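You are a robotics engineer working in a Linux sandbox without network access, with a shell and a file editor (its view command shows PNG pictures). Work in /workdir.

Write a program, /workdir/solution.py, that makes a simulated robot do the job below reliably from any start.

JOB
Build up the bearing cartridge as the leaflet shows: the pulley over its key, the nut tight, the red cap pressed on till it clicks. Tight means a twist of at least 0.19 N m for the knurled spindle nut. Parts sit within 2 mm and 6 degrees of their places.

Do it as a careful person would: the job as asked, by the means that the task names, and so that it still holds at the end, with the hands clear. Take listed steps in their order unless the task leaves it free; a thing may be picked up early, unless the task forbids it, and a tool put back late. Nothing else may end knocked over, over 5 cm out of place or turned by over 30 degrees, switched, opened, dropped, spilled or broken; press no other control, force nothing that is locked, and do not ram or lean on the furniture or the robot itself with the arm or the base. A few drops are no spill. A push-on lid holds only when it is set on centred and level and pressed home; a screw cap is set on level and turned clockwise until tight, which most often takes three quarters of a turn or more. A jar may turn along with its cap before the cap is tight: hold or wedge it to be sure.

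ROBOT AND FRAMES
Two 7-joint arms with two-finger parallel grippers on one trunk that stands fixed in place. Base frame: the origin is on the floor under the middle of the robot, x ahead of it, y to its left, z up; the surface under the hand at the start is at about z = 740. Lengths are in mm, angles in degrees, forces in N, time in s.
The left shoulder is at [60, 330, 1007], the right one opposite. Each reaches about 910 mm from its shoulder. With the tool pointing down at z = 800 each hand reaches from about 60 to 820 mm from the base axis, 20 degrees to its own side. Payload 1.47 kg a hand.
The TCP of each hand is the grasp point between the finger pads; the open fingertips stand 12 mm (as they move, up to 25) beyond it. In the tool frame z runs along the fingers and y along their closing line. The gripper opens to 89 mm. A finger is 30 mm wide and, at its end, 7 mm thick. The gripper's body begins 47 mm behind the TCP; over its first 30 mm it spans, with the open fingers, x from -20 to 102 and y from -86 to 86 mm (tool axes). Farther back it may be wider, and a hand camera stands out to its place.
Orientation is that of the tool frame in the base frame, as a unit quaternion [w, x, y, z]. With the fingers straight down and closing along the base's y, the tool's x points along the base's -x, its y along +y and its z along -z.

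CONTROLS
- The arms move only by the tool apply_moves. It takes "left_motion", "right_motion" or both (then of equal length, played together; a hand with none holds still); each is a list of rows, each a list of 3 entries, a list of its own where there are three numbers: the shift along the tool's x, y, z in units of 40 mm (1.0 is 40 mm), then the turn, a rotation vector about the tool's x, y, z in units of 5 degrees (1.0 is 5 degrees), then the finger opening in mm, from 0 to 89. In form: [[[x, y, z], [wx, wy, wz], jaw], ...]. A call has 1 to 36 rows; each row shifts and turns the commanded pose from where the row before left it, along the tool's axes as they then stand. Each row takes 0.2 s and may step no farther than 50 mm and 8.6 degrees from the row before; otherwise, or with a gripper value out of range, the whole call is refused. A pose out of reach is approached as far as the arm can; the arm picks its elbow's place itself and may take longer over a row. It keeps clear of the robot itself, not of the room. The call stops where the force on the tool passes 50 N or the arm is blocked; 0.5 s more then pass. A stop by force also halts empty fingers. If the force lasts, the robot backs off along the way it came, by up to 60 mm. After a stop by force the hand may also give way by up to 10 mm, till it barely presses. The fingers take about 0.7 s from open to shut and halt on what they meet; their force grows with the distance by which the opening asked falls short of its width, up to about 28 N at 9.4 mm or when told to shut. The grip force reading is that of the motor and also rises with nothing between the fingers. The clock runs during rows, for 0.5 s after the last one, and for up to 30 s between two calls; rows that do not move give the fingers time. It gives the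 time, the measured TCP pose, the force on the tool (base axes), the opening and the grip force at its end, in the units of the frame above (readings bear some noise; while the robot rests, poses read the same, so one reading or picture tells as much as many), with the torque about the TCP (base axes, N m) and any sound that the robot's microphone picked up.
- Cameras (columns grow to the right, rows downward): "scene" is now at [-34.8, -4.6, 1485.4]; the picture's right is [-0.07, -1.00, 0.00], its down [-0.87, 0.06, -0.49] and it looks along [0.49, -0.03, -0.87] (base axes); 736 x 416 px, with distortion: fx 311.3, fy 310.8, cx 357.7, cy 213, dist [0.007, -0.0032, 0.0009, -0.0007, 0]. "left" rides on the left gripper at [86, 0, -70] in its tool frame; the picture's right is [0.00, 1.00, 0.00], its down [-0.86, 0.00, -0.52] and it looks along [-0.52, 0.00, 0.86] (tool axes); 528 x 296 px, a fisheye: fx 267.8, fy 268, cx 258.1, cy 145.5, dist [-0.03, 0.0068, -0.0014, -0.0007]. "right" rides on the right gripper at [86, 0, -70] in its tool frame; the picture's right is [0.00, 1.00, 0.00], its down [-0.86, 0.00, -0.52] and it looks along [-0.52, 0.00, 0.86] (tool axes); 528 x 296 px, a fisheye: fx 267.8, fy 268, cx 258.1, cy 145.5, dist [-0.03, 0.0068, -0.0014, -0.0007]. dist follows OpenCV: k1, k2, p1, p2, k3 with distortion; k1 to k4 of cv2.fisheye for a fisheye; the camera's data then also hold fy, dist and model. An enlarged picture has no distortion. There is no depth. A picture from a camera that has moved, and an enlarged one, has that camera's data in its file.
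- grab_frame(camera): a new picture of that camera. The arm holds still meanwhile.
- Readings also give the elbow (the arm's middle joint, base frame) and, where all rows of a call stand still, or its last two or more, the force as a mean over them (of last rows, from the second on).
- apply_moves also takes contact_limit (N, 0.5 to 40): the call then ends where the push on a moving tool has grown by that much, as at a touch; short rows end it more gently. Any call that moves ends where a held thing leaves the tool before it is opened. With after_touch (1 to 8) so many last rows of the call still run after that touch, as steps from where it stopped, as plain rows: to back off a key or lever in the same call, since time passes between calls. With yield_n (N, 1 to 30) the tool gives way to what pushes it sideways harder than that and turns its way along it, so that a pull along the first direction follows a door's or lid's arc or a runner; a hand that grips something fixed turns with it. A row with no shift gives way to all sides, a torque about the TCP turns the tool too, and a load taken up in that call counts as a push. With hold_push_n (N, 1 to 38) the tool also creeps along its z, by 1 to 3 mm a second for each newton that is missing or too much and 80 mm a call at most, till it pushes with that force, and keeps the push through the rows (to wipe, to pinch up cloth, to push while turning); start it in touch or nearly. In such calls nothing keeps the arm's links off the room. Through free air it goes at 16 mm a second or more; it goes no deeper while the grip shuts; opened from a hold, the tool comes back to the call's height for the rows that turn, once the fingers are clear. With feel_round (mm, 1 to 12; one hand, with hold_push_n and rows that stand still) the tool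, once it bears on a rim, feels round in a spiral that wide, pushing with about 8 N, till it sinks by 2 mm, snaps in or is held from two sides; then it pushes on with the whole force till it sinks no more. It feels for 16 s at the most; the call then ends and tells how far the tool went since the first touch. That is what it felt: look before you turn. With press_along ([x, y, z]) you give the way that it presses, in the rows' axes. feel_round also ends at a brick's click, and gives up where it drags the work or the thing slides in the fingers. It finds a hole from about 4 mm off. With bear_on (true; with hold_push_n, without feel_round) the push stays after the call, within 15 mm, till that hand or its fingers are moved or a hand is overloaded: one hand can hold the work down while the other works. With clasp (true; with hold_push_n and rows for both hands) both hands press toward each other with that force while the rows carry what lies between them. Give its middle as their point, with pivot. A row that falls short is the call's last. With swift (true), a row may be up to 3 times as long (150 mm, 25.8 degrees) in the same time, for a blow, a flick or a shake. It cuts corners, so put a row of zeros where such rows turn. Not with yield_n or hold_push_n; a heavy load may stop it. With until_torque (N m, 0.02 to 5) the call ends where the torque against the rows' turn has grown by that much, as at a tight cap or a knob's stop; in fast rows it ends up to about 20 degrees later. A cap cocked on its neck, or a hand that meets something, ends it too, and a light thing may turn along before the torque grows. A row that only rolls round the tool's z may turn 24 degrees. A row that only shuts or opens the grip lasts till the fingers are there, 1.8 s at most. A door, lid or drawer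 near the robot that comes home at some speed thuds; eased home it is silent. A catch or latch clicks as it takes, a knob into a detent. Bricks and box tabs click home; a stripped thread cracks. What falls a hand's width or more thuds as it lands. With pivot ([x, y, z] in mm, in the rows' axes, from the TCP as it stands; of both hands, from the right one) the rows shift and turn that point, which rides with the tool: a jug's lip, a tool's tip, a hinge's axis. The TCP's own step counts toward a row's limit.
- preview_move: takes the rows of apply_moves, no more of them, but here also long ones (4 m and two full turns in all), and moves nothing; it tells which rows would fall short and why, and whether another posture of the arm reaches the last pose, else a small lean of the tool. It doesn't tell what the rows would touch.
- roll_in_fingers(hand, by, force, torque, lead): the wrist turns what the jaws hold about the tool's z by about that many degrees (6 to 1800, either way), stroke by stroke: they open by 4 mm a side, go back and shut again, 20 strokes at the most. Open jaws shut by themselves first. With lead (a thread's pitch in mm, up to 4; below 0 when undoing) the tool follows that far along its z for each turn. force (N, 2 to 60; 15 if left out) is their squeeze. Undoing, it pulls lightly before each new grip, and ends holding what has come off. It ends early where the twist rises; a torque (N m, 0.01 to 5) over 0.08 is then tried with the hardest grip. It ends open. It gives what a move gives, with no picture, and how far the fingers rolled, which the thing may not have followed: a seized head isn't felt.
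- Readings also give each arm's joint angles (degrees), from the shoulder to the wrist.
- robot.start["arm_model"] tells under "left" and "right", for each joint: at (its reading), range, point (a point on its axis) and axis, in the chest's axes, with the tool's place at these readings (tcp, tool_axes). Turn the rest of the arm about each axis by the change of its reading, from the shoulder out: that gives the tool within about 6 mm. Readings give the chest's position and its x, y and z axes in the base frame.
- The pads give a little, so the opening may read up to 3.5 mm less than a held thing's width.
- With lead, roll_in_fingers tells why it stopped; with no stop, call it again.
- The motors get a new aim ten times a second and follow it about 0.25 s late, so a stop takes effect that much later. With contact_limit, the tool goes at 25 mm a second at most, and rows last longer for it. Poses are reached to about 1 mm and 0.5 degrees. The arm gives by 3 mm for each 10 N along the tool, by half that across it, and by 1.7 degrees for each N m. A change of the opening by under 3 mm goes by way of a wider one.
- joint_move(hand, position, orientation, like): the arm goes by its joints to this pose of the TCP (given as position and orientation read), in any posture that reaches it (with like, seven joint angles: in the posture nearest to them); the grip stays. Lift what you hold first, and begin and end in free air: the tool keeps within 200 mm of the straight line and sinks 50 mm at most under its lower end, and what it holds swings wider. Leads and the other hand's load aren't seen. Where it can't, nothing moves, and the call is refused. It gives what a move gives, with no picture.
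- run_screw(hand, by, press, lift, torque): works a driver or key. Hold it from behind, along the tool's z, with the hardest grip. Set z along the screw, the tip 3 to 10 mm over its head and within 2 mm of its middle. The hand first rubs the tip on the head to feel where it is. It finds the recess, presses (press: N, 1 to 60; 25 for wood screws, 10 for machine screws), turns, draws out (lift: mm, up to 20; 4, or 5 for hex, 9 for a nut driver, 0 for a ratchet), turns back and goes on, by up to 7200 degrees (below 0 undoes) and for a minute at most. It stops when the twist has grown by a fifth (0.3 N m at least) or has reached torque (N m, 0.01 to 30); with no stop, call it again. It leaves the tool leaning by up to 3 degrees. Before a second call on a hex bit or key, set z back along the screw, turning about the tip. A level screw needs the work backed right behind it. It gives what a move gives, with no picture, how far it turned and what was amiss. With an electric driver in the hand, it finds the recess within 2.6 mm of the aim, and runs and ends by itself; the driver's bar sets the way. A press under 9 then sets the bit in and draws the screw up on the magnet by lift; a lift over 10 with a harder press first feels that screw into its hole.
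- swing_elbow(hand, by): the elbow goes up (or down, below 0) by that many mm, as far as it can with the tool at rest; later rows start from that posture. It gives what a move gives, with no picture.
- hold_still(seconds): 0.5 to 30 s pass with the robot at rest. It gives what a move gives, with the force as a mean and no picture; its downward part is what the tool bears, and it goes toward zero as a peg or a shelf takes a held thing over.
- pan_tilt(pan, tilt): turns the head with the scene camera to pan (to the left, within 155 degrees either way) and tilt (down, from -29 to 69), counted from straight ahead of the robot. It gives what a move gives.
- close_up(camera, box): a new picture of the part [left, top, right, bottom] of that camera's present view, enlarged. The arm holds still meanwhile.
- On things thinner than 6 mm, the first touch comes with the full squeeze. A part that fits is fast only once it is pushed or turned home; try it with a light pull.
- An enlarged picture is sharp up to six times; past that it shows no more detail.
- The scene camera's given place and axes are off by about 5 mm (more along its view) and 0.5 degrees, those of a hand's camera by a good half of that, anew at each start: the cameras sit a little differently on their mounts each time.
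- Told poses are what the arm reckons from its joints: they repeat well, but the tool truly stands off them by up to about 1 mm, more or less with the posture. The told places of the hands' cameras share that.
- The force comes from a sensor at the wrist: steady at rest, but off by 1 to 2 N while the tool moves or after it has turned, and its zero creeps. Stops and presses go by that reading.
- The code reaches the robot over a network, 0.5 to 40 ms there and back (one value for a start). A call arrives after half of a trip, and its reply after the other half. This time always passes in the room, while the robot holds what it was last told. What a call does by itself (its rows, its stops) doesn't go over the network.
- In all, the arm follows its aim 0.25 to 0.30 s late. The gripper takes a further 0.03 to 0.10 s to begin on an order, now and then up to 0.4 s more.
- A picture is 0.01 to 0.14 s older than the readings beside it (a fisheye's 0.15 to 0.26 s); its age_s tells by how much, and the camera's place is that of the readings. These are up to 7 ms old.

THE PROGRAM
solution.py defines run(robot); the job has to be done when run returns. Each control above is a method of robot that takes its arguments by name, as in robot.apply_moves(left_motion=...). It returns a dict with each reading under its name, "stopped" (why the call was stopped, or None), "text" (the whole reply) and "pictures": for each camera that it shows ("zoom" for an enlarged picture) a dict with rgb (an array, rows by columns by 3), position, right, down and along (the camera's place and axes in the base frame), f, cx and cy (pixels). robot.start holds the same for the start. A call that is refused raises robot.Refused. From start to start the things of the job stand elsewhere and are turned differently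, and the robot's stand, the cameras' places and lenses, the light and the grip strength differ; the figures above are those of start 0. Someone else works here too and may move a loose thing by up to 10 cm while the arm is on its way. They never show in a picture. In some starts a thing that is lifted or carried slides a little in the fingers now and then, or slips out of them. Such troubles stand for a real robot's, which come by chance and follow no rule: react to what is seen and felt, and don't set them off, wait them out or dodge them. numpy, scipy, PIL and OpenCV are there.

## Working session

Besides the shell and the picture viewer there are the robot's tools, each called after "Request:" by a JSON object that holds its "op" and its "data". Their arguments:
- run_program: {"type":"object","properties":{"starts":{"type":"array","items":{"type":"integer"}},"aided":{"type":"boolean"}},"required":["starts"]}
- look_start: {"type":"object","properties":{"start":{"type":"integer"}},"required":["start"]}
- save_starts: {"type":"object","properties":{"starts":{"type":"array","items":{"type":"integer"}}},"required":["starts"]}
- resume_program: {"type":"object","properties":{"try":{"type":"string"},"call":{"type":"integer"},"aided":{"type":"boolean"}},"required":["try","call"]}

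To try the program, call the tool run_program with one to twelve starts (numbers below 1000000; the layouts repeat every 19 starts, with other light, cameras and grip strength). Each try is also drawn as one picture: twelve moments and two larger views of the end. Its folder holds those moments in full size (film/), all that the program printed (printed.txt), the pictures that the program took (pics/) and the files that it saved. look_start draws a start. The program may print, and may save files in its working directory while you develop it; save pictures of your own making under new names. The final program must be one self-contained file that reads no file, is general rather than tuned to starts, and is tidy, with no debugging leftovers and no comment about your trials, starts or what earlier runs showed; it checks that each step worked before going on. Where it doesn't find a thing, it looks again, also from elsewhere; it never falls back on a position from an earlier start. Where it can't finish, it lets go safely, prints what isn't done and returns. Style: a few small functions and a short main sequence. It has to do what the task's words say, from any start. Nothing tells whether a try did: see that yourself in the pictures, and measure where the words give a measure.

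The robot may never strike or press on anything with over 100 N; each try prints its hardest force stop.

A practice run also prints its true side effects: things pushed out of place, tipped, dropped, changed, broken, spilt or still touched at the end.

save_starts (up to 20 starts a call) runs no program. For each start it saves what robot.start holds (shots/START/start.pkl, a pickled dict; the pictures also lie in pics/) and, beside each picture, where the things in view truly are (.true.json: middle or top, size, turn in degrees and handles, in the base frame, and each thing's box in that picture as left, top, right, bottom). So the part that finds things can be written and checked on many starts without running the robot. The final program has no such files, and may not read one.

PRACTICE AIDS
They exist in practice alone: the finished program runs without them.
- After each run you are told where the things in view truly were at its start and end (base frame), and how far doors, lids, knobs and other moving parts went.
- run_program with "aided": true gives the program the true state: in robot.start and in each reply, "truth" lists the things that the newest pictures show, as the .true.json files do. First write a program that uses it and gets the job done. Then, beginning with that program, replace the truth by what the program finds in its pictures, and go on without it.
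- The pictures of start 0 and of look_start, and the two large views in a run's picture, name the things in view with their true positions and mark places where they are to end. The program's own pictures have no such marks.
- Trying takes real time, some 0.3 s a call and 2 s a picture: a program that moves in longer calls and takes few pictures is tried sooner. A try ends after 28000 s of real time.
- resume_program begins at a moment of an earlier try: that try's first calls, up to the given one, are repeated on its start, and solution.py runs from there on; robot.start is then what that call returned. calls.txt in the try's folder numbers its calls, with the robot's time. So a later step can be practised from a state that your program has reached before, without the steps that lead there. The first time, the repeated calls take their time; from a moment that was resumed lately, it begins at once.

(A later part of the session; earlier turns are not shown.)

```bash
                 for other, spot in chosen + [(FLANGE, foot)])
        if room[kind] > 0 and all(apart):
            chosen.append((kind, place))
            room[kind] -= 1
    return chosen


def find_clutter(pics, parts, foot):
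    """Whatever is neither bench, part nor spindle, as columns (x, y, radius, height)."""
    eye = pics[0]["position"]
    busy = colour_masks(top_view(pics))["not wood"].astype(np.uint8)
    bench_edge = np.argmax(busy.mean(1) < 0.5)
    busy[:bench_edge + 20] = 0
    known = [(place, kind.radius, kind.height) for kind, place in parts + [(FLANGE, foot)]]
    for place, radius, height in known + [(foot, HOUSING.radius, CARRY)]:
        for grow in (eye[2] - BENCH) / (eye[2] - BENCH - np.linspace(0, height, 12)):
            row, column = (eye + grow * (place - eye) - MAP[0, 0])[:2]
            cv2.circle(busy, (int(column), int(row)), int(grow * radius + 6), 0, -1)
    busy = cv2.morphologyEx(busy, cv2.MORPH_OPEN, np.ones((9, 9), np.uint8))
    tall = np.all([at_height(busy, eye, height) > 0.5 for height in range(0, 160, 20)], 0)
    columns = []
    for mask, height in ((busy, 85), (tall, 280)):
        cells = cv2.dilate(mask.astype(np.uint8), np.ones((5, 5), np.uint8))[::8, ::8]
        rim = cells > cv2.erode(cells, np.ones((3, 3), np.uint8))
        rim[::3, ::3] |= cells[::3, ::3] > 0
        columns += [(x, y, 4, height) for x, y, _ in MAP[::8, ::8][rim]]
    return columns


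# ---------------------------------------------------------------- the arms

def attitude(yaw, tilt):
    """The tool's rotation with its camera toward yaw and its fingers swung that way by tilt."""
    return Rotation.from_euler("ZXY", [yaw, 180, tilt], degrees=True)


def fingertip(opening):
    """How far the fingertips stand beyond the TCP."""
    return np.sqrt(55 ** 2 - (opening / 2 - 9) ** 2) - 30


def hold_point(kind, tilt):
    """The place of a gripped part in the tool frame; tilted fingers hold by their lower corners."""
    width, lift = kind.grip
    corner = np.array([-15.0 * (tilt > 0), 0, fingertip(width)])
    inward = {UPRIGHT: 0, LEANING: 3, SIDEWAYS: -2}[tilt]
    return corner + attitude(0, tilt).inv().apply([inward, 0, -lift])


class Arm:
    """One arm. It moves its point: a place in the tool frame, mostly that of the held part."""

    def __init__(self, robot, side):
        self.robot, self.side, self.reply = robot, side, robot.start
        self.shoulder = np.array([60.0, 330 if side == "left" else -330, BENCH])
        self.point, self.yaw, self.tilt, self.opening = np.zeros(3), 0, 0, 89
        self.camera_error = np.zeros(6)
        self.foot = None    # of the spindle, as this arm reckons it

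    def read(self, name):
        return np.array(self.reply[f"{self.side}_{name}"], float)

    @property
    def rotation(self):
        return Rotation.from_quat(np.roll(self.read("orientation"), -1))

    @property
    def place(self):
        return self.read("position") + self.rotation.apply(self.point)

    def bearing(self, place):
        """The direction of a place from the shoulder."""
        return np.degrees(np.arctan2(*(place - self.shoulder)[1::-1]))

    def call(self, control, **options):
        self.reply = getattr(self.robot, control)(hand=self.side, **options)
        return self.reply

    def play(self, rows, **options):
        """Plays rows of (shift, turn) in the tool's axes; tells whether they all ran."""
        rows = [[list(np.divide(shift, 40)), list(np.divide(turn, 5)), float(self.opening)]
                for shift, turn in rows]
        for first in range(0, len(rows), 36):
            self.reply = self.robot.apply_moves(**{f"{self.side}_motion": rows[first:first + 36]}, **options)
            if self.reply["stopped"]:
                return False
        return True

    def rest(self, rows=1, **options):
        return self.play([(np.zeros(3), np.zeros(3))] * rows, **options)

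    def set_fingers(self, opening):
        self.opening = opening
        self.rest()

    def move(self, place, yaw=None, tilt=None, speed=150, **options):
        """Takes the point straight to a place; tells whether nothing stopped it."""
        start = np.array([*self.place, self.yaw, self.tilt])
        way = np.array([*place, self.yaw if yaw is None else yaw, self.tilt if tilt is None else tilt]) - start
        count = int(max(np.linalg.norm(way[:3]) / (0.2 * speed), np.linalg.norm(way[3:]) / 5)) + 1
        shares = np.arange(1, count + 1) / count
        if not options:
            shares = (1 - np.cos(np.pi * shares)) / 2
        rows, tcp, rotation = [], self.read("position"), self.rotation
        for pose in start + np.outer(shares, way):
            turned_to = attitude(*pose[3:])
            moved_to = pose[:3] - turned_to.apply(self.point)
            rows.append((rotation.inv().apply(moved_to - tcp), (rotation.inv() * turned_to).as_rotvec(degrees=True)))
            tcp, rotation = moved_to, turned_to
        arrived = self.play(rows, **options)
        reached = start[3:] + np.outer([1] if arrived else np.linspace(0, 1, 200), way[3:])
        self.yaw, self.tilt = min(reached, key=lambda a: (attitude(*a) * self.rotation.inv()).magnitude())
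        return arrived

    def go(self, place, yaw=None, tilt=None):
        """A move through free air."""
        if not self.move(place, yaw, tilt):
            raise Trouble(f"the {self.side} arm stopped: {self.reply['stopped']}")

    def settle(self, place, yaw=None, tilt=None):
        """A move through free air that ends as exactly as the arm can."""
        for _ in range(4):
            self.go(place, yaw, tilt)
            if np.abs(self.place - place).max() < 0.6:
                return
        if np.abs(self.place - place).max() > 2:
            raise Trouble(f"the {self.side} arm falls short")

    def rise(self):
        self.go(over(self.place, max(CARRY, self.place[2] - BENCH)))

    def travel(self, place, yaw, tilt):
        """Goes over a place. It crosses the bench no farther back than the spindle, clear of the leaflet."""
        self.draw_back()
        if place[0] > self.foot[0] + 30:
            self.go(over([self.foot[0], place[1]]), yaw, tilt)
        self.go(over(place), yaw, tilt)

    def draw_back(self):
        if self.place[2] < BENCH + CARRY - 3:
            self.rise()
        if self.foot is not None and self.place[0] > self.foot[0] + 30:
            self.go(over([self.foot[0], self.place[1]]))

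    def park(self):
        """Goes to the resting posture, high over the bench and out of the scene camera's way."""
        self.draw_back()
        self.call("joint_move", position=list(self.shoulder + [340, 0, 480]),
                  orientation=list(np.roll(attitude(0, 0).as_quat(), 1)), like=[0, -20, 0, 100, 0, 100, 0])
        self.point, self.yaw, self.tilt = np.zeros(3), 0, 0

    def corrected(self, pic, rotation, error):
        turn = Rotation.from_rotvec(rotation.apply(error[3:]), degrees=True)
        return remounted(pic, rotation.apply(error[:3]), turn)

    def look(self, points):
        """A close picture of these points from the hand's camera."""
        mount = self.rotation.apply([[86, 0, -70], [0, 1, 0], [-0.856, 0, -0.517], [-0.517, 0, 0.856]])
        view = {**self.robot.start["pictures"][self.side], **dict(zip(("position", "right", "down", "along"), mount))}
        pic = close_up(self.robot, self.side, remounted(view, self.read("position")), points)
        return self.corrected(pic, self.rotation, self.camera_error)


def over(place, height=CARRY):
    return np.array([place[0], place[1], BENCH + height])


def calibrate(arm, guess):
    """Views the spindle from all round, to learn where it stands and how the hand's camera sits."""
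    views = []
    for swing, tilt, height in ((-110, 0, 215), (-50, SIDEWAYS, 215), (0, 0, 260), (50, SIDEWAYS, 215), (110, 0, 215)):
        arm.go(over(guess, height), arm.bearing(guess) + swing, tilt)
        arm.rest()
        reach = 8 if views else 28
        pic = arm.look(guess + np.vstack([circle(FLANGE.radius + reach, FLANGE.height), circle(8 + reach, TIP.height)]))
        flange = locate(pic, FLANGE, guess, (reach, reach, 0))[0]
        flange, _, fit = locate(pic, FLANGE, flange, (3, 3, 6))
        if fit > 0.25:
            guess = guess if views else over(flange, 0)
            views.append((pic, arm.rotation, flange, locate(pic, TIP, flange, (2.5, 2.5, 0))[0]))
    if len(views) < 4:
        raise Trouble("the hand's camera does not make out the spindle")

    def misfits(values):
        error, foot = values[:6], values[6:]
        out = [error[:3] / 15, error[3:], [(foot[2] - BENCH) / 3]]
        for pic, rotation, flange, tip in views:
            true = arm.corrected(pic, rotation, error)
            for seen, top in ((tip, TIP.height * UP), (flange, FLANGE.height * UP)):
                distance = np.linalg.norm(foot + top - true["position"])
                out.append((project(true, foot + top) - project(pic, seen + top)) * distance / pic["f"])
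            out.append([(distance - np.linalg.norm(flange + top - pic["position"])) / 2])
        return np.concatenate(out)

    values = least_squares(misfits, np.append(np.zeros(6), guess), loss="soft_l1", f_scale=0.3).x
    arm.camera_error, arm.foot = values[:6], values[6:]
    arm.park()
    return [arm.corrected(pic, rotation, arm.camera_error) for pic, rotation, _, _ in views]


# ---------------------------------------------------------------- the cell

class Cell:
    """The robot and what it knows of the bench."""

    def __init__(self, robot):
        self.robot = robot
        self.arms = [Arm(robot, "left"), Arm(robot, "right")]
        self.view, self.scene_error = None, np.zeros(3)
        self.foot, self.key = None, None
        self.parts, self.clutter = [], []

    def aim_head(self, pan, tilt):
        self.robot.pan_tilt(pan=pan, tilt=tilt)
        self.robot.hold_still(seconds=0.5)
        self.view = self.robot.grab_frame(camera="scene")["pictures"]["scene"]

    def look(self, points):
        return remounted(close_up(self.robot, "scene", self.view, points), self.scene_error)

    def look_at_bench(self):
        return [self.look(lattice(xs, ys, BENCH).reshape(-1, 3))
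                for xs in ((470, 950), (150, 490)) for ys in ((-680, 15), (-15, 680))]

    def find_spindle(self):
        for pan, tilt in ((0, 55), (15, 48), (-15, 62)):
            self.aim_head(pan, tilt)
            found = find_parts(self.look_at_bench(), [FLANGE])
            if found:
                break
        else:
            raise Trouble("the spindle is not to be seen")
        seen = max(found, key=lambda find: find[0])[2]
        pics = [pic for arm in self.arms for pic in calibrate(arm, seen)]
        self.foot = np.mean([arm.foot for arm in self.arms], 0)
        self.key = key_direction(pics, self.foot)
        self.scene_error = self.foot - seen

    def survey(self, wanted):
        """Finds the wanted parts; the hands look for those that the scene camera misses."""
        pics = self.look_at_bench()
        found = find_parts(pics, set(wanted))
        for arm in self.arms:
            if len(choose_parts([find for find in found if find[0] > 0.55], wanted, self.foot)) < len(wanted):
                found += find_parts(self.look_from_side(arm), set(wanted))
        self.parts = choose_parts(found, wanted, self.foot)
        self.clutter = find_clutter(pics, self.parts, self.foot)

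    def look_from_side(self, arm):
        """Pictures of the bench on this arm's side and behind the spindle."""
        side = np.sign(arm.shoulder[1])
        arm.go(self.foot + [-70, 170 * side, 330], 0, LEANING)
        arm.rest()
        pics = [arm.look(self.foot + lattice(xs, side * np.array(ys), 0).reshape(-1, 3))
                for xs, ys in (((-150, 280), (150, 500)), ((-150, 280), (-100, 200)), ((30, 280), (-110, 110)))]
        arm.park()
        return pics

    def obstacles(self, but=None, spindle=True):
        """All that stands in the hand's way, as columns (x, y, radius, height)."""
        columns = self.clutter + [(*arm.shoulder[:2], 90, 400) for arm in self.arms]
        columns += [(*place[:2], kind.radius, kind.height) for kind, place in self.parts if place is not but]
        if spindle:
            columns += [(*self.foot[:2], radius, height) for radius, height in ((48, 16), (29, 136), (19, 185))]
        return np.array(columns)

    def seat_error(self, kind, seat):
        """How far a part on the spindle stands over its seat, or None if it isn't seen there."""
        pic = self.look(self.foot + np.vstack([circle(55, 0), circle(20, CARRY)]))
        foot = locate(pic, FLANGE, self.foot, (3, 3, 0))[0]
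        span = (TIP.height - seat) / 2 + 3
        place, _, fit = locate(pic, kind, foot + (seat + span - 5) * UP, (0, 0, span))
        return place[2] - foot[2] - seat if fit > 0.08 else None


# ---------------------------------------------------------------- choosing a grip

Grip = namedtuple("Grip", "room arm tilt yaw end_yaw")


def hand_spheres(kind):
    """The opened hand and its wrist as spheres (x, y, z, radius) in the tool frame."""
    half, tip = kind.grip[0] / 2 + 7, fingertip(kind.grip[0])
    side = [(x, half + radius - 1, z, radius) for x in (-10, 0, 10)
            for z, radius in ((tip - 4, 5), (tip - 13, 6), (tip - 24, 8), (tip - 38, 11))]
    side += [(0, half + 24, tip - 60, 18), (0, half + 30, tip - 80, 18), (0, 50, -85, 24),
             (0, 30, -65, 21), (0, 22, -95, 32), (0, 14, -125, 40)]
    middle = [(0, 0, -65, 21), (92, 0, -80, 28), (62, 0, -108, 18), (0, 0, -165, 44), (0, 0, -205, 50),
              (0, 0, -250, 75)]
    return np.array(side + [(x, -y, z, radius) for x, y, z, radius in side] + middle)


def room_for_hand(kind, place, yaw, tilt, obstacles):
    """The least gap between the obstacles and a hand that grips a part at this place."""
    spheres = hand_spheres(kind)
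    centres = place + attitude(yaw, tilt).apply(spheres[:, :3] - hold_point(kind, tilt))
    beside = np.linalg.norm(centres[:, None, :2] - obstacles[:, :2], axis=-1) - obstacles[:, 2]
    above = centres[:, 2:] - BENCH - obstacles[:, 3]
    return (np.hypot(beside.clip(0), above.clip(0)) - spheres[:, 3:]).min()


def postures(tilt):
    """Ranges of the hand's yaw, from the arm's own direction, within which the wrist turns smoothly."""
    if tilt == SIDEWAYS:
        return [np.arange(42, 101, 6), -np.arange(42, 101, 6)]
    return [np.arange(-155 + tilt, 156 - tilt, 5)]


def rate_yaws(arm, kind, place, tilt, swings, obstacles):
    """Each yaw at which the arm reaches a part there, with the room left, less a little for strain."""
    rated = []
    for swing in swings:
        yaw = arm.bearing(place) + swing
        wrist = np.linalg.norm((place - arm.shoulder - 262 * np.sin(np.radians(tilt)) * heading(yaw))[:2])
        cramped = tilt == SIDEWAYS and (wrist < 290 or np.linalg.norm((place - arm.shoulder)[:2]) < 390)
        if 245 < wrist < 675 and not cramped:
            strain = abs(abs(swing) - tilt) / 100 + abs(wrist - 450) / 100
            rated.append((min(room_for_hand(kind, place, yaw, tilt, obstacles), 22) - strain, yaw))
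    return rated


def plan_grip(cell, kind, place, goal, tilt, turn=None, arms=None):
    """The roomiest grip that takes a part from its place to the goal, turning it by turn if given."""
    here = cell.obstacles(place, spindle=np.linalg.norm((place - cell.foot)[:2]) > 5)
    there = cell.obstacles(place, spindle=np.linalg.norm((goal - cell.foot)[:2]) > 5)
    grips = [Grip(-np.inf, None, tilt, 0, 0)]
    for arm in arms or cell.arms:
        for swings in postures(tilt):
            ends = rate_yaws(arm, kind, goal, tilt, swings, there)
            for room, yaw in rate_yaws(arm, kind, place, tilt, swings, here):
                for end_room, end_yaw in ends:
                    miss = 0 if turn is None else (yaw + turn - end_yaw + 180) % 360 - 180
                    if abs(miss) <= 2.5:
                        both = min(room, end_room) + (room + end_room) / 20
                        grips.append(Grip(both, arm, tilt, yaw, end_yaw + miss))
    return max(grips, key=lambda grip: grip.room)


def plan_detour(cell, kind, place, goal, tilt):
    """A grip and a free spot to move a part to, from where it can be mounted with this tilt."""
    spots = cell.foot + lattice(np.arange(-170, 71, 40), np.arange(-360, 361, 40), 0).reshape(-1, 3)
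    obstacles = cell.obstacles(place)
    gaps = (np.linalg.norm(spots[:, None, :2] - obstacles[:, :2], axis=-1) - obstacles[:, 2]).min(1)
    options = [(-np.inf, None, None)]
    for spot in sorted(spots[gaps > kind.radius + 25], key=lambda spot: np.linalg.norm(spot - place)):
        onward = plan_grip(cell, kind, spot, goal, tilt).room
        if onward > ENOUGH_ROOM:
            for first_tilt in (UPRIGHT, LEANING, SIDEWAYS):
                grip = plan_grip(cell, kind, place, spot, first_tilt)
                options.append((min(grip.room - first_tilt / 30, onward - 4), grip, spot))
        if max(option[0] for option in options) > 12 or len(options) > 40:
            break
    return max(options, key=lambda option: option[0])[1:]


ENOUGH_ROOM = 6


# ---------------------------------------------------------------- handling

def inspect(arm, kind, place, yaw, tilt):
    """Looks at a part on the bench from just over it; gives its exact place and the picture."""
    arm.point, arm.opening = hold_point(kind, tilt), kind.grip[0] + 14
    arm.travel(place, yaw, tilt)
    arm.go(over(place, 65))
    arm.rest()
    pic = arm.look(place + circle(kind.radius + 14, kind.height))
    place, _, fit = locate(pic, kind, over(place, arm.foot[2] - BENCH), (12, 12, 0))
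    if fit < 0.2:
        raise Trouble(f"the {kind.name} is not where it was seen")
    return place, pic


def check_held(arm, kind):
    if abs(arm.read("width") - kind.grip[0]) > 3:
        raise Trouble(f"the {kind.name} is not in the fingers")


def grasp(arm, kind, place):
    arm.settle(place + (kind.height - kind.grip[1] + 10) * UP)
    if not arm.move(place, speed=20, contact_limit=5) and arm.place[2] > place[2] + 2:
        raise Trouble(f"the hand met something on its way down to the {kind.name}")
    arm.settle(place)
    arm.set_fingers(kind.grip[0] - 12)
    check_held(arm, kind)


def measure_hold(arm, kind):
    """Makes the held part the arm's point; gives the tilt of the hand at which the part is level."""
    check_held(arm, kind)
    arm.rest()
    pic = arm.look(arm.place + circle(kind.radius + 7, kind.height))
    place, lean, fit = locate(pic, kind, arm.place, (4, 4, 4), hinge=arm.rotation.apply([0, 1, 0]))
    if fit < 0.15:
        raise Trouble(f"the {kind.name} sits askew in the fingers")
    arm.point = arm.rotation.inv().apply(place - arm.read("position"))
    return arm.tilt - lean


def let_go(arm):
    arm.set_fingers(min(arm.read("width") + 12, 89))


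def set_down(arm, kind):
    arm.go(over(arm.place, 15))
    arm.move(over(arm.place, -2), speed=10, contact_limit=4)
    let_go(arm)


def slide_on(arm, seat):
    """Lowers the held part along the spindle, easing it sideways wherever it catches."""
    goal = arm.foot + seat * UP
    for nudge in [np.zeros(3), *circle(1, 0, 6)]:
        arm.settle(over(goal + nudge, min(arm.place[2] - BENCH + 3, TIP.height + 4)))
        arm.move(goal + nudge - UP, speed=12, contact_limit=8)
        if arm.place[2] < goal[2] + 1.2:
            return
    raise Trouble("the part catches on the spindle")


def fetch(cell, kind, seat):
    """Picks up a part of this kind and brings it over the spindle; gives the arm that holds it."""
    goal, tilt = cell.foot + seat * UP, SIDEWAYS if seat < DEEPEST_UPRIGHT else UPRIGHT
    places = [place for other, place in cell.parts if other is kind]
    if not places:
        raise Trouble(f"no {kind.name} is to be seen")
    grip, place = max(((plan_grip(cell, kind, place, goal, tilt), place) for place in places), key=lambda o: o[0].room)
    if grip.room < ENOUGH_ROOM:
        first, spot = plan_detour(cell, kind, place, goal, tilt)
        if first and first.room > grip.room + 3:
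            grasp(first.arm, kind, inspect(first.arm, kind, place, first.yaw, first.tilt)[0])
            first.arm.travel(spot, first.end_yaw, first.tilt)
            set_down(first.arm, kind)
            first.arm.park()
            place[:] = spot
            grip = plan_grip(cell, kind, place, goal, tilt)
    if grip.arm is None:
        raise Trouble(f"the {kind.name} is out of reach")
    arm = grip.arm
    exact, pic = inspect(arm, kind, place, grip.yaw, tilt)
    if kind is PULLEY:
        grip = plan_grip(cell, kind, place, goal, tilt, cell.key - keyway_direction(pic, exact), [arm])
        exact, pic = inspect(arm, kind, place, grip.yaw, tilt)
    grasp(arm, kind, exact)
    cell.parts = [part for part in cell.parts if part[1] is not place]
    arm.travel(arm.foot, grip.end_yaw, tilt)
    return arm


def mount(cell, kind, seat):
    arm = fetch(cell, kind, seat)
    level = measure_hold(arm, kind)
    if kind is PULLEY:
        pic = arm.look(arm.place + circle(18, kind.height))
        arm.go(arm.place, arm.yaw + (cell.key - keyway_direction(pic, arm.place) + 180) % 360 - 180)
    if kind is NUT:
        raise SystemExit
    slide_on(arm, seat)
    let_go(arm)
    arm.park()
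    cell.seat_error(kind, seat)


def run(robot):
    cell = Cell(robot)
    for arm in cell.arms:
        arm.park()
    cell.find_spindle()
    cell.survey([kind for kind, _ in STEPS])
    for done, (kind, seat) in enumerate(STEPS):
        for _ in range(3):
            try:
                mount(cell, kind, seat)
                break
            except SystemExit:
                return
            except Trouble as trouble:
                print(trouble)
                if any(arm.read("grip_force") > 5 for arm in cell.arms):
                    return
                for arm in cell.arms:
                    arm.park()
                cell.survey([kind for kind, _ in STEPS[done:]])
        else:
            return
EOF
cat > t5.py <<'EOF'
import pickle, time, json, sys
from main import *
import main
from PIL import Image
np.set_printoptions(precision=1,suppress=True,linewidth=200)
ims=[]
for f in ['007_start2','007_start6','007_start12','009_start3']:
    d=pickle.load(open(f'../runs/{f}/survey.pkl','rb')); pics=d['zooms']
    t=time.time()
    fl=find_parts(pics,[FLANGE]); print(f,[(round(float(a),2),c[:2]) for a,b,c in fl])
    wanted=[k for k,_ in STEPS]
    found=find_parts(pics,set(wanted)); foot=max(fl,key=lambda x:x[0])[2]
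    parts=choose_parts(found,wanted,foot)
    print('  ',len(parts),[(b.name.split()[-1][:4],round(float(a),2)) for a,b,c in found if any(c is p for _,p in parts)])
    print('   other',[(b.name,round(float(a),2),c[:2]) for a,b,c in found if not any(c is p for _,p in parts)])
    cl=find_clutter(pics,parts,foot); print('  ',len(cl),time.time()-t)
    im=np.clip(np.exp(top_view(pics))*[185,145,100]-20,0,255).astype(np.uint8)
    for x,y,r,h in cl: cv2.circle(im,(int(y+680),int(x-150)),3,(255,0,0) if h>100 else (255,255,0),-1)
    for k,p in parts: cv2.circle(im,(int(p[1]+680),int(p[0]-150)),int(k.radius),(0,255,0),2)
    ims.append(cv2.resize(im[::-1,::-1],None,fx=.6,fy=.6,interpolation=cv2.INTER_AREA))
Image.fromarray(np.vstack([np.hstack(ims[:2]),np.hstack(ims[2:])])).save('/tmp/m.png')
EOF
python3 t5.py
```

```text
007_start2 [(0.67, array([653., 128.]))]
   14 [('spac', 0.81), ('wash', 0.82), ('ring', 0.79), ('bear', 0.85), ('bear', 0.8), ('bear', 0.8), ('hous', 0.91), ('spac', 0.75), ('pull', 0.86), ('nut', 0.73), ('disc', 0.45), ('cove', 0.87), ('cove', 0.82), ('cap', 0.85)]
   other [('narrow spacer', 0.37, array([ 485., -365.])), ('narrow spacer', 0.42, array([ 486., -351.])), ('narrow spacer', 0.44, array([ 488., -444.])), ('narrow spacer', 0.36, array([ 530., -562.])), ('narrow spacer', 0.66, array([542., 155.])), ('narrow spacer', 0.57, array([569., 453.])), ('narrow spacer', 0.63, array([ 573., -522.])), ('narrow spacer', 0.62, array([ 620., -389.])), ('narrow spacer', 0.46, array([ 630., -108.])), ('narrow spacer', 0.53, array([708., -20.])), ('narrow spacer', 0.47, array([714., 437.])), ('narrow spacer', 0.68, array([839., 226.])), ('narrow spacer', 0.39, array([894., 219.])), ('thrust washer', 0.52, array([ 505., -457.])), ('brass ring', 0.61, array([643.,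 214.])), ('wide spacer', 0.37, array([ 481., -353.])), ('toothed pulley', 0.35, array([ 580., -525.])), ('encoder disc', 0.35, array([ 445., -175.])), ('encoder disc', 0.4, array([901., -86.])), ('end cap', 0.66, array([887., -86.]))]
   696 3.8813114166259766
007_start6 [(0.77, array([444.,  74.])), (0.45, array([634., -96.])), (0.4, array([639., -74.]))]
   14 [('spac', 0.92), ('wash', 0.83), ('ring', 0.79), ('bear', 0.97), ('bear', 0.84), ('bear', 0.78), ('hous', 0.85), ('spac', 0.73), ('pull', 0.84), ('nut', 0.76), ('disc', 0.51), ('cove', 0.84), ('cove', 0.77), ('cap', 0.83)]
   other [('narrow spacer', 0.96, array([ 237., -214.])), ('narrow spacer', 0.42, array([ 281., -397.])), ('narrow spacer', 0.36, array([ 307., -606.])), ('narrow spacer', 0.67, array([311., 275.])), ('narrow spacer', 0.46, array([ 366., -563.])), ('narrow spacer', 0.62, array([ 395., -438.])), ('narrow spacer', 0.48, array([477., 405.])), ('narrow spacer', 0.47, array([503., 487.])), ('narrow spacer', 0.45, array([511.,  23.])), ('narrow spacer', 0.46, array([622., -85.])), ('narrow spacer', 0.38, array([623., 228.])), ('narrow spacer', 0.37, array([672., 143.])), ('narrow spacer', 0.37, array([700., 239.])), ('narrow spacer', 0.39, array([707., 161.])), ('narrow spacer', 0.37, array([754.,  94.])), ('narrow spacer', 0.41, array([755., 177.])), ('narrow spacer', 0.41, array([ 760., -132.])), ('narrow spacer', 0.43, array([810., 162.])), ('narrow spacer', 0.36, array([815.,  -8.])), ('thrust washer', 0.46, array([ 293., -501.])), ('thrust washer', 0.37, array([ 316., -624.])), ('thrust washer', 0.37, array([634., -85.])), ('thrust washer', 0.36, array([648., -87.])), ('thrust washer', 0.38, array([648., 231.])), ('thrust washer', 0.39, array([842., 164.])), ('wide spacer', 0.51, array([ 236.,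 -214.])), ('wide spacer', 0.36, array([ 359., -557.])), ('wide spacer', 0.41, array([629., -81.])), ('toothed pulley', 0.37, array([ 367., -569.])), ('toothed pulley', 0.39, array([631., -89.])), ('spindle nut', 0.46, array([630., -83.])), ('encoder disc', 0.35, array([ 395., -112.])), ('end cap', 0.61, array([631., -86.])), ('end cap', 0.42, array([681., 139.]))]
   1648 4.047292709350586
007_start12 [(0.8, array([485., -87.])), (0.36, array([ 694., -313.])), (0.37, array([ 700., -326.]))]
   14 [('spac', 0.87), ('wash', 0.84), ('ring', 0.82), ('bear', 0.96), ('bear', 0.88), ('bear', 0.82), ('hous', 0.82), ('spac', 0.85), ('pull', 0.75), ('nut', 0.81), ('disc', 0.53), ('cove', 0.88), ('cove', 0.78), ('cap', 0.86)]
   other [('narrow spacer', 0.95, array([288.,  29.])), ('narrow spacer', 0.81, array([ 376., -291.])), ('narrow spacer', 0.63, array([440., 166.])), ('narrow spacer', 0.47, array([ 501., -342.])), ('narrow spacer', 0.45, array([ 504., -228.])), ('narrow spacer', 0.41, array([698.,  13.])), ('narrow spacer', 0.37, array([ 702., -301.])), ('narrow spacer', 0.4, array([749., -80.])), ('narrow spacer', 0.35, array([ 799., -361.])), ('narrow spacer', 0.37, array([ 837., -133.])), ('narrow spacer', 0.37, array([ 839., -145.])), ('narrow spacer', 0.37, array([ 848., -299.])), ('narrow spacer', 0.35, array([ 850., -371.])), ('thrust washer', 0.35, array([ 714., -300.])), ('wide spacer', 0.53, array([286.,  28.])), ('wide spacer', 0.38, array([ 375., -291.])), ('wide spacer', 0.35, array([438., 165.])), ('wide spacer', 0.36, array([788., -61.])), ('spindle nut', 0.39, array([ 582., -437.])), ('spindle nut', 0.4, array([ 714., -301.])), ('encoder disc', 0.36, array([ 366., -136.])), ('end cap', 0.59, array([ 710., -299.])), ('end cap', 0.44, array([759., -87.]))]
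   1374 3.8684921264648438
009_start3 [(0.63, array([663.,  26.]))]
   14 [('spac', 0.75), ('wash', 0.77), ('ring', 0.79), ('bear', 0.84), ('bear', 0.81), ('bear', 0.83), ('hous', 0.93), ('spac', 0.74), ('pull', 0.83), ('nut', 0.72), ('disc', 0.49), ('cove', 0.87), ('cove', 0.87), ('cap', 0.86)]
   other [('narrow spacer', 0.4, array([ 492., -541.])), ('narrow spacer', 0.37, array([ 494., -462.])), ('narrow spacer', 0.39, array([ 494., -450.])), ('narrow spacer', 0.82, array([ 500., -132.])), ('narrow spacer', 0.36, array([ 537., -586.])), ('narrow spacer', 0.67, array([567., 301.])), ('narrow spacer', 0.6, array([ 576., -619.])), ('narrow spacer', 0.66, array([599., 396.])), ('narrow spacer', 0.59, array([ 624., -498.])), ('narrow spacer', 0.45, array([658., 143.])), ('narrow spacer', 0.44, array([763., 163.])), ('narrow spacer', 0.43, array([844.,  95.])), ('narrow spacer', 0.4, array([897., 171.])), ('thrust washer', 0.51, array([ 508., -557.])), ('wide spacer', 0.38, array([ 485., -451.])), ('wide spacer', 0.35, array([ 577., -611.])), ('toothed pulley', 0.45, array([ 581., -628.])), ('spindle nut', 0.37, array([ 642., -151.])), ('spindle nut', 0.46, array([ 648., -279.])), ('encoder disc', 0.4, array([ 916., -146.])), ('end cap', 0.64, array([ 902., -148.]))]
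   1868 3.7311513423919678
```

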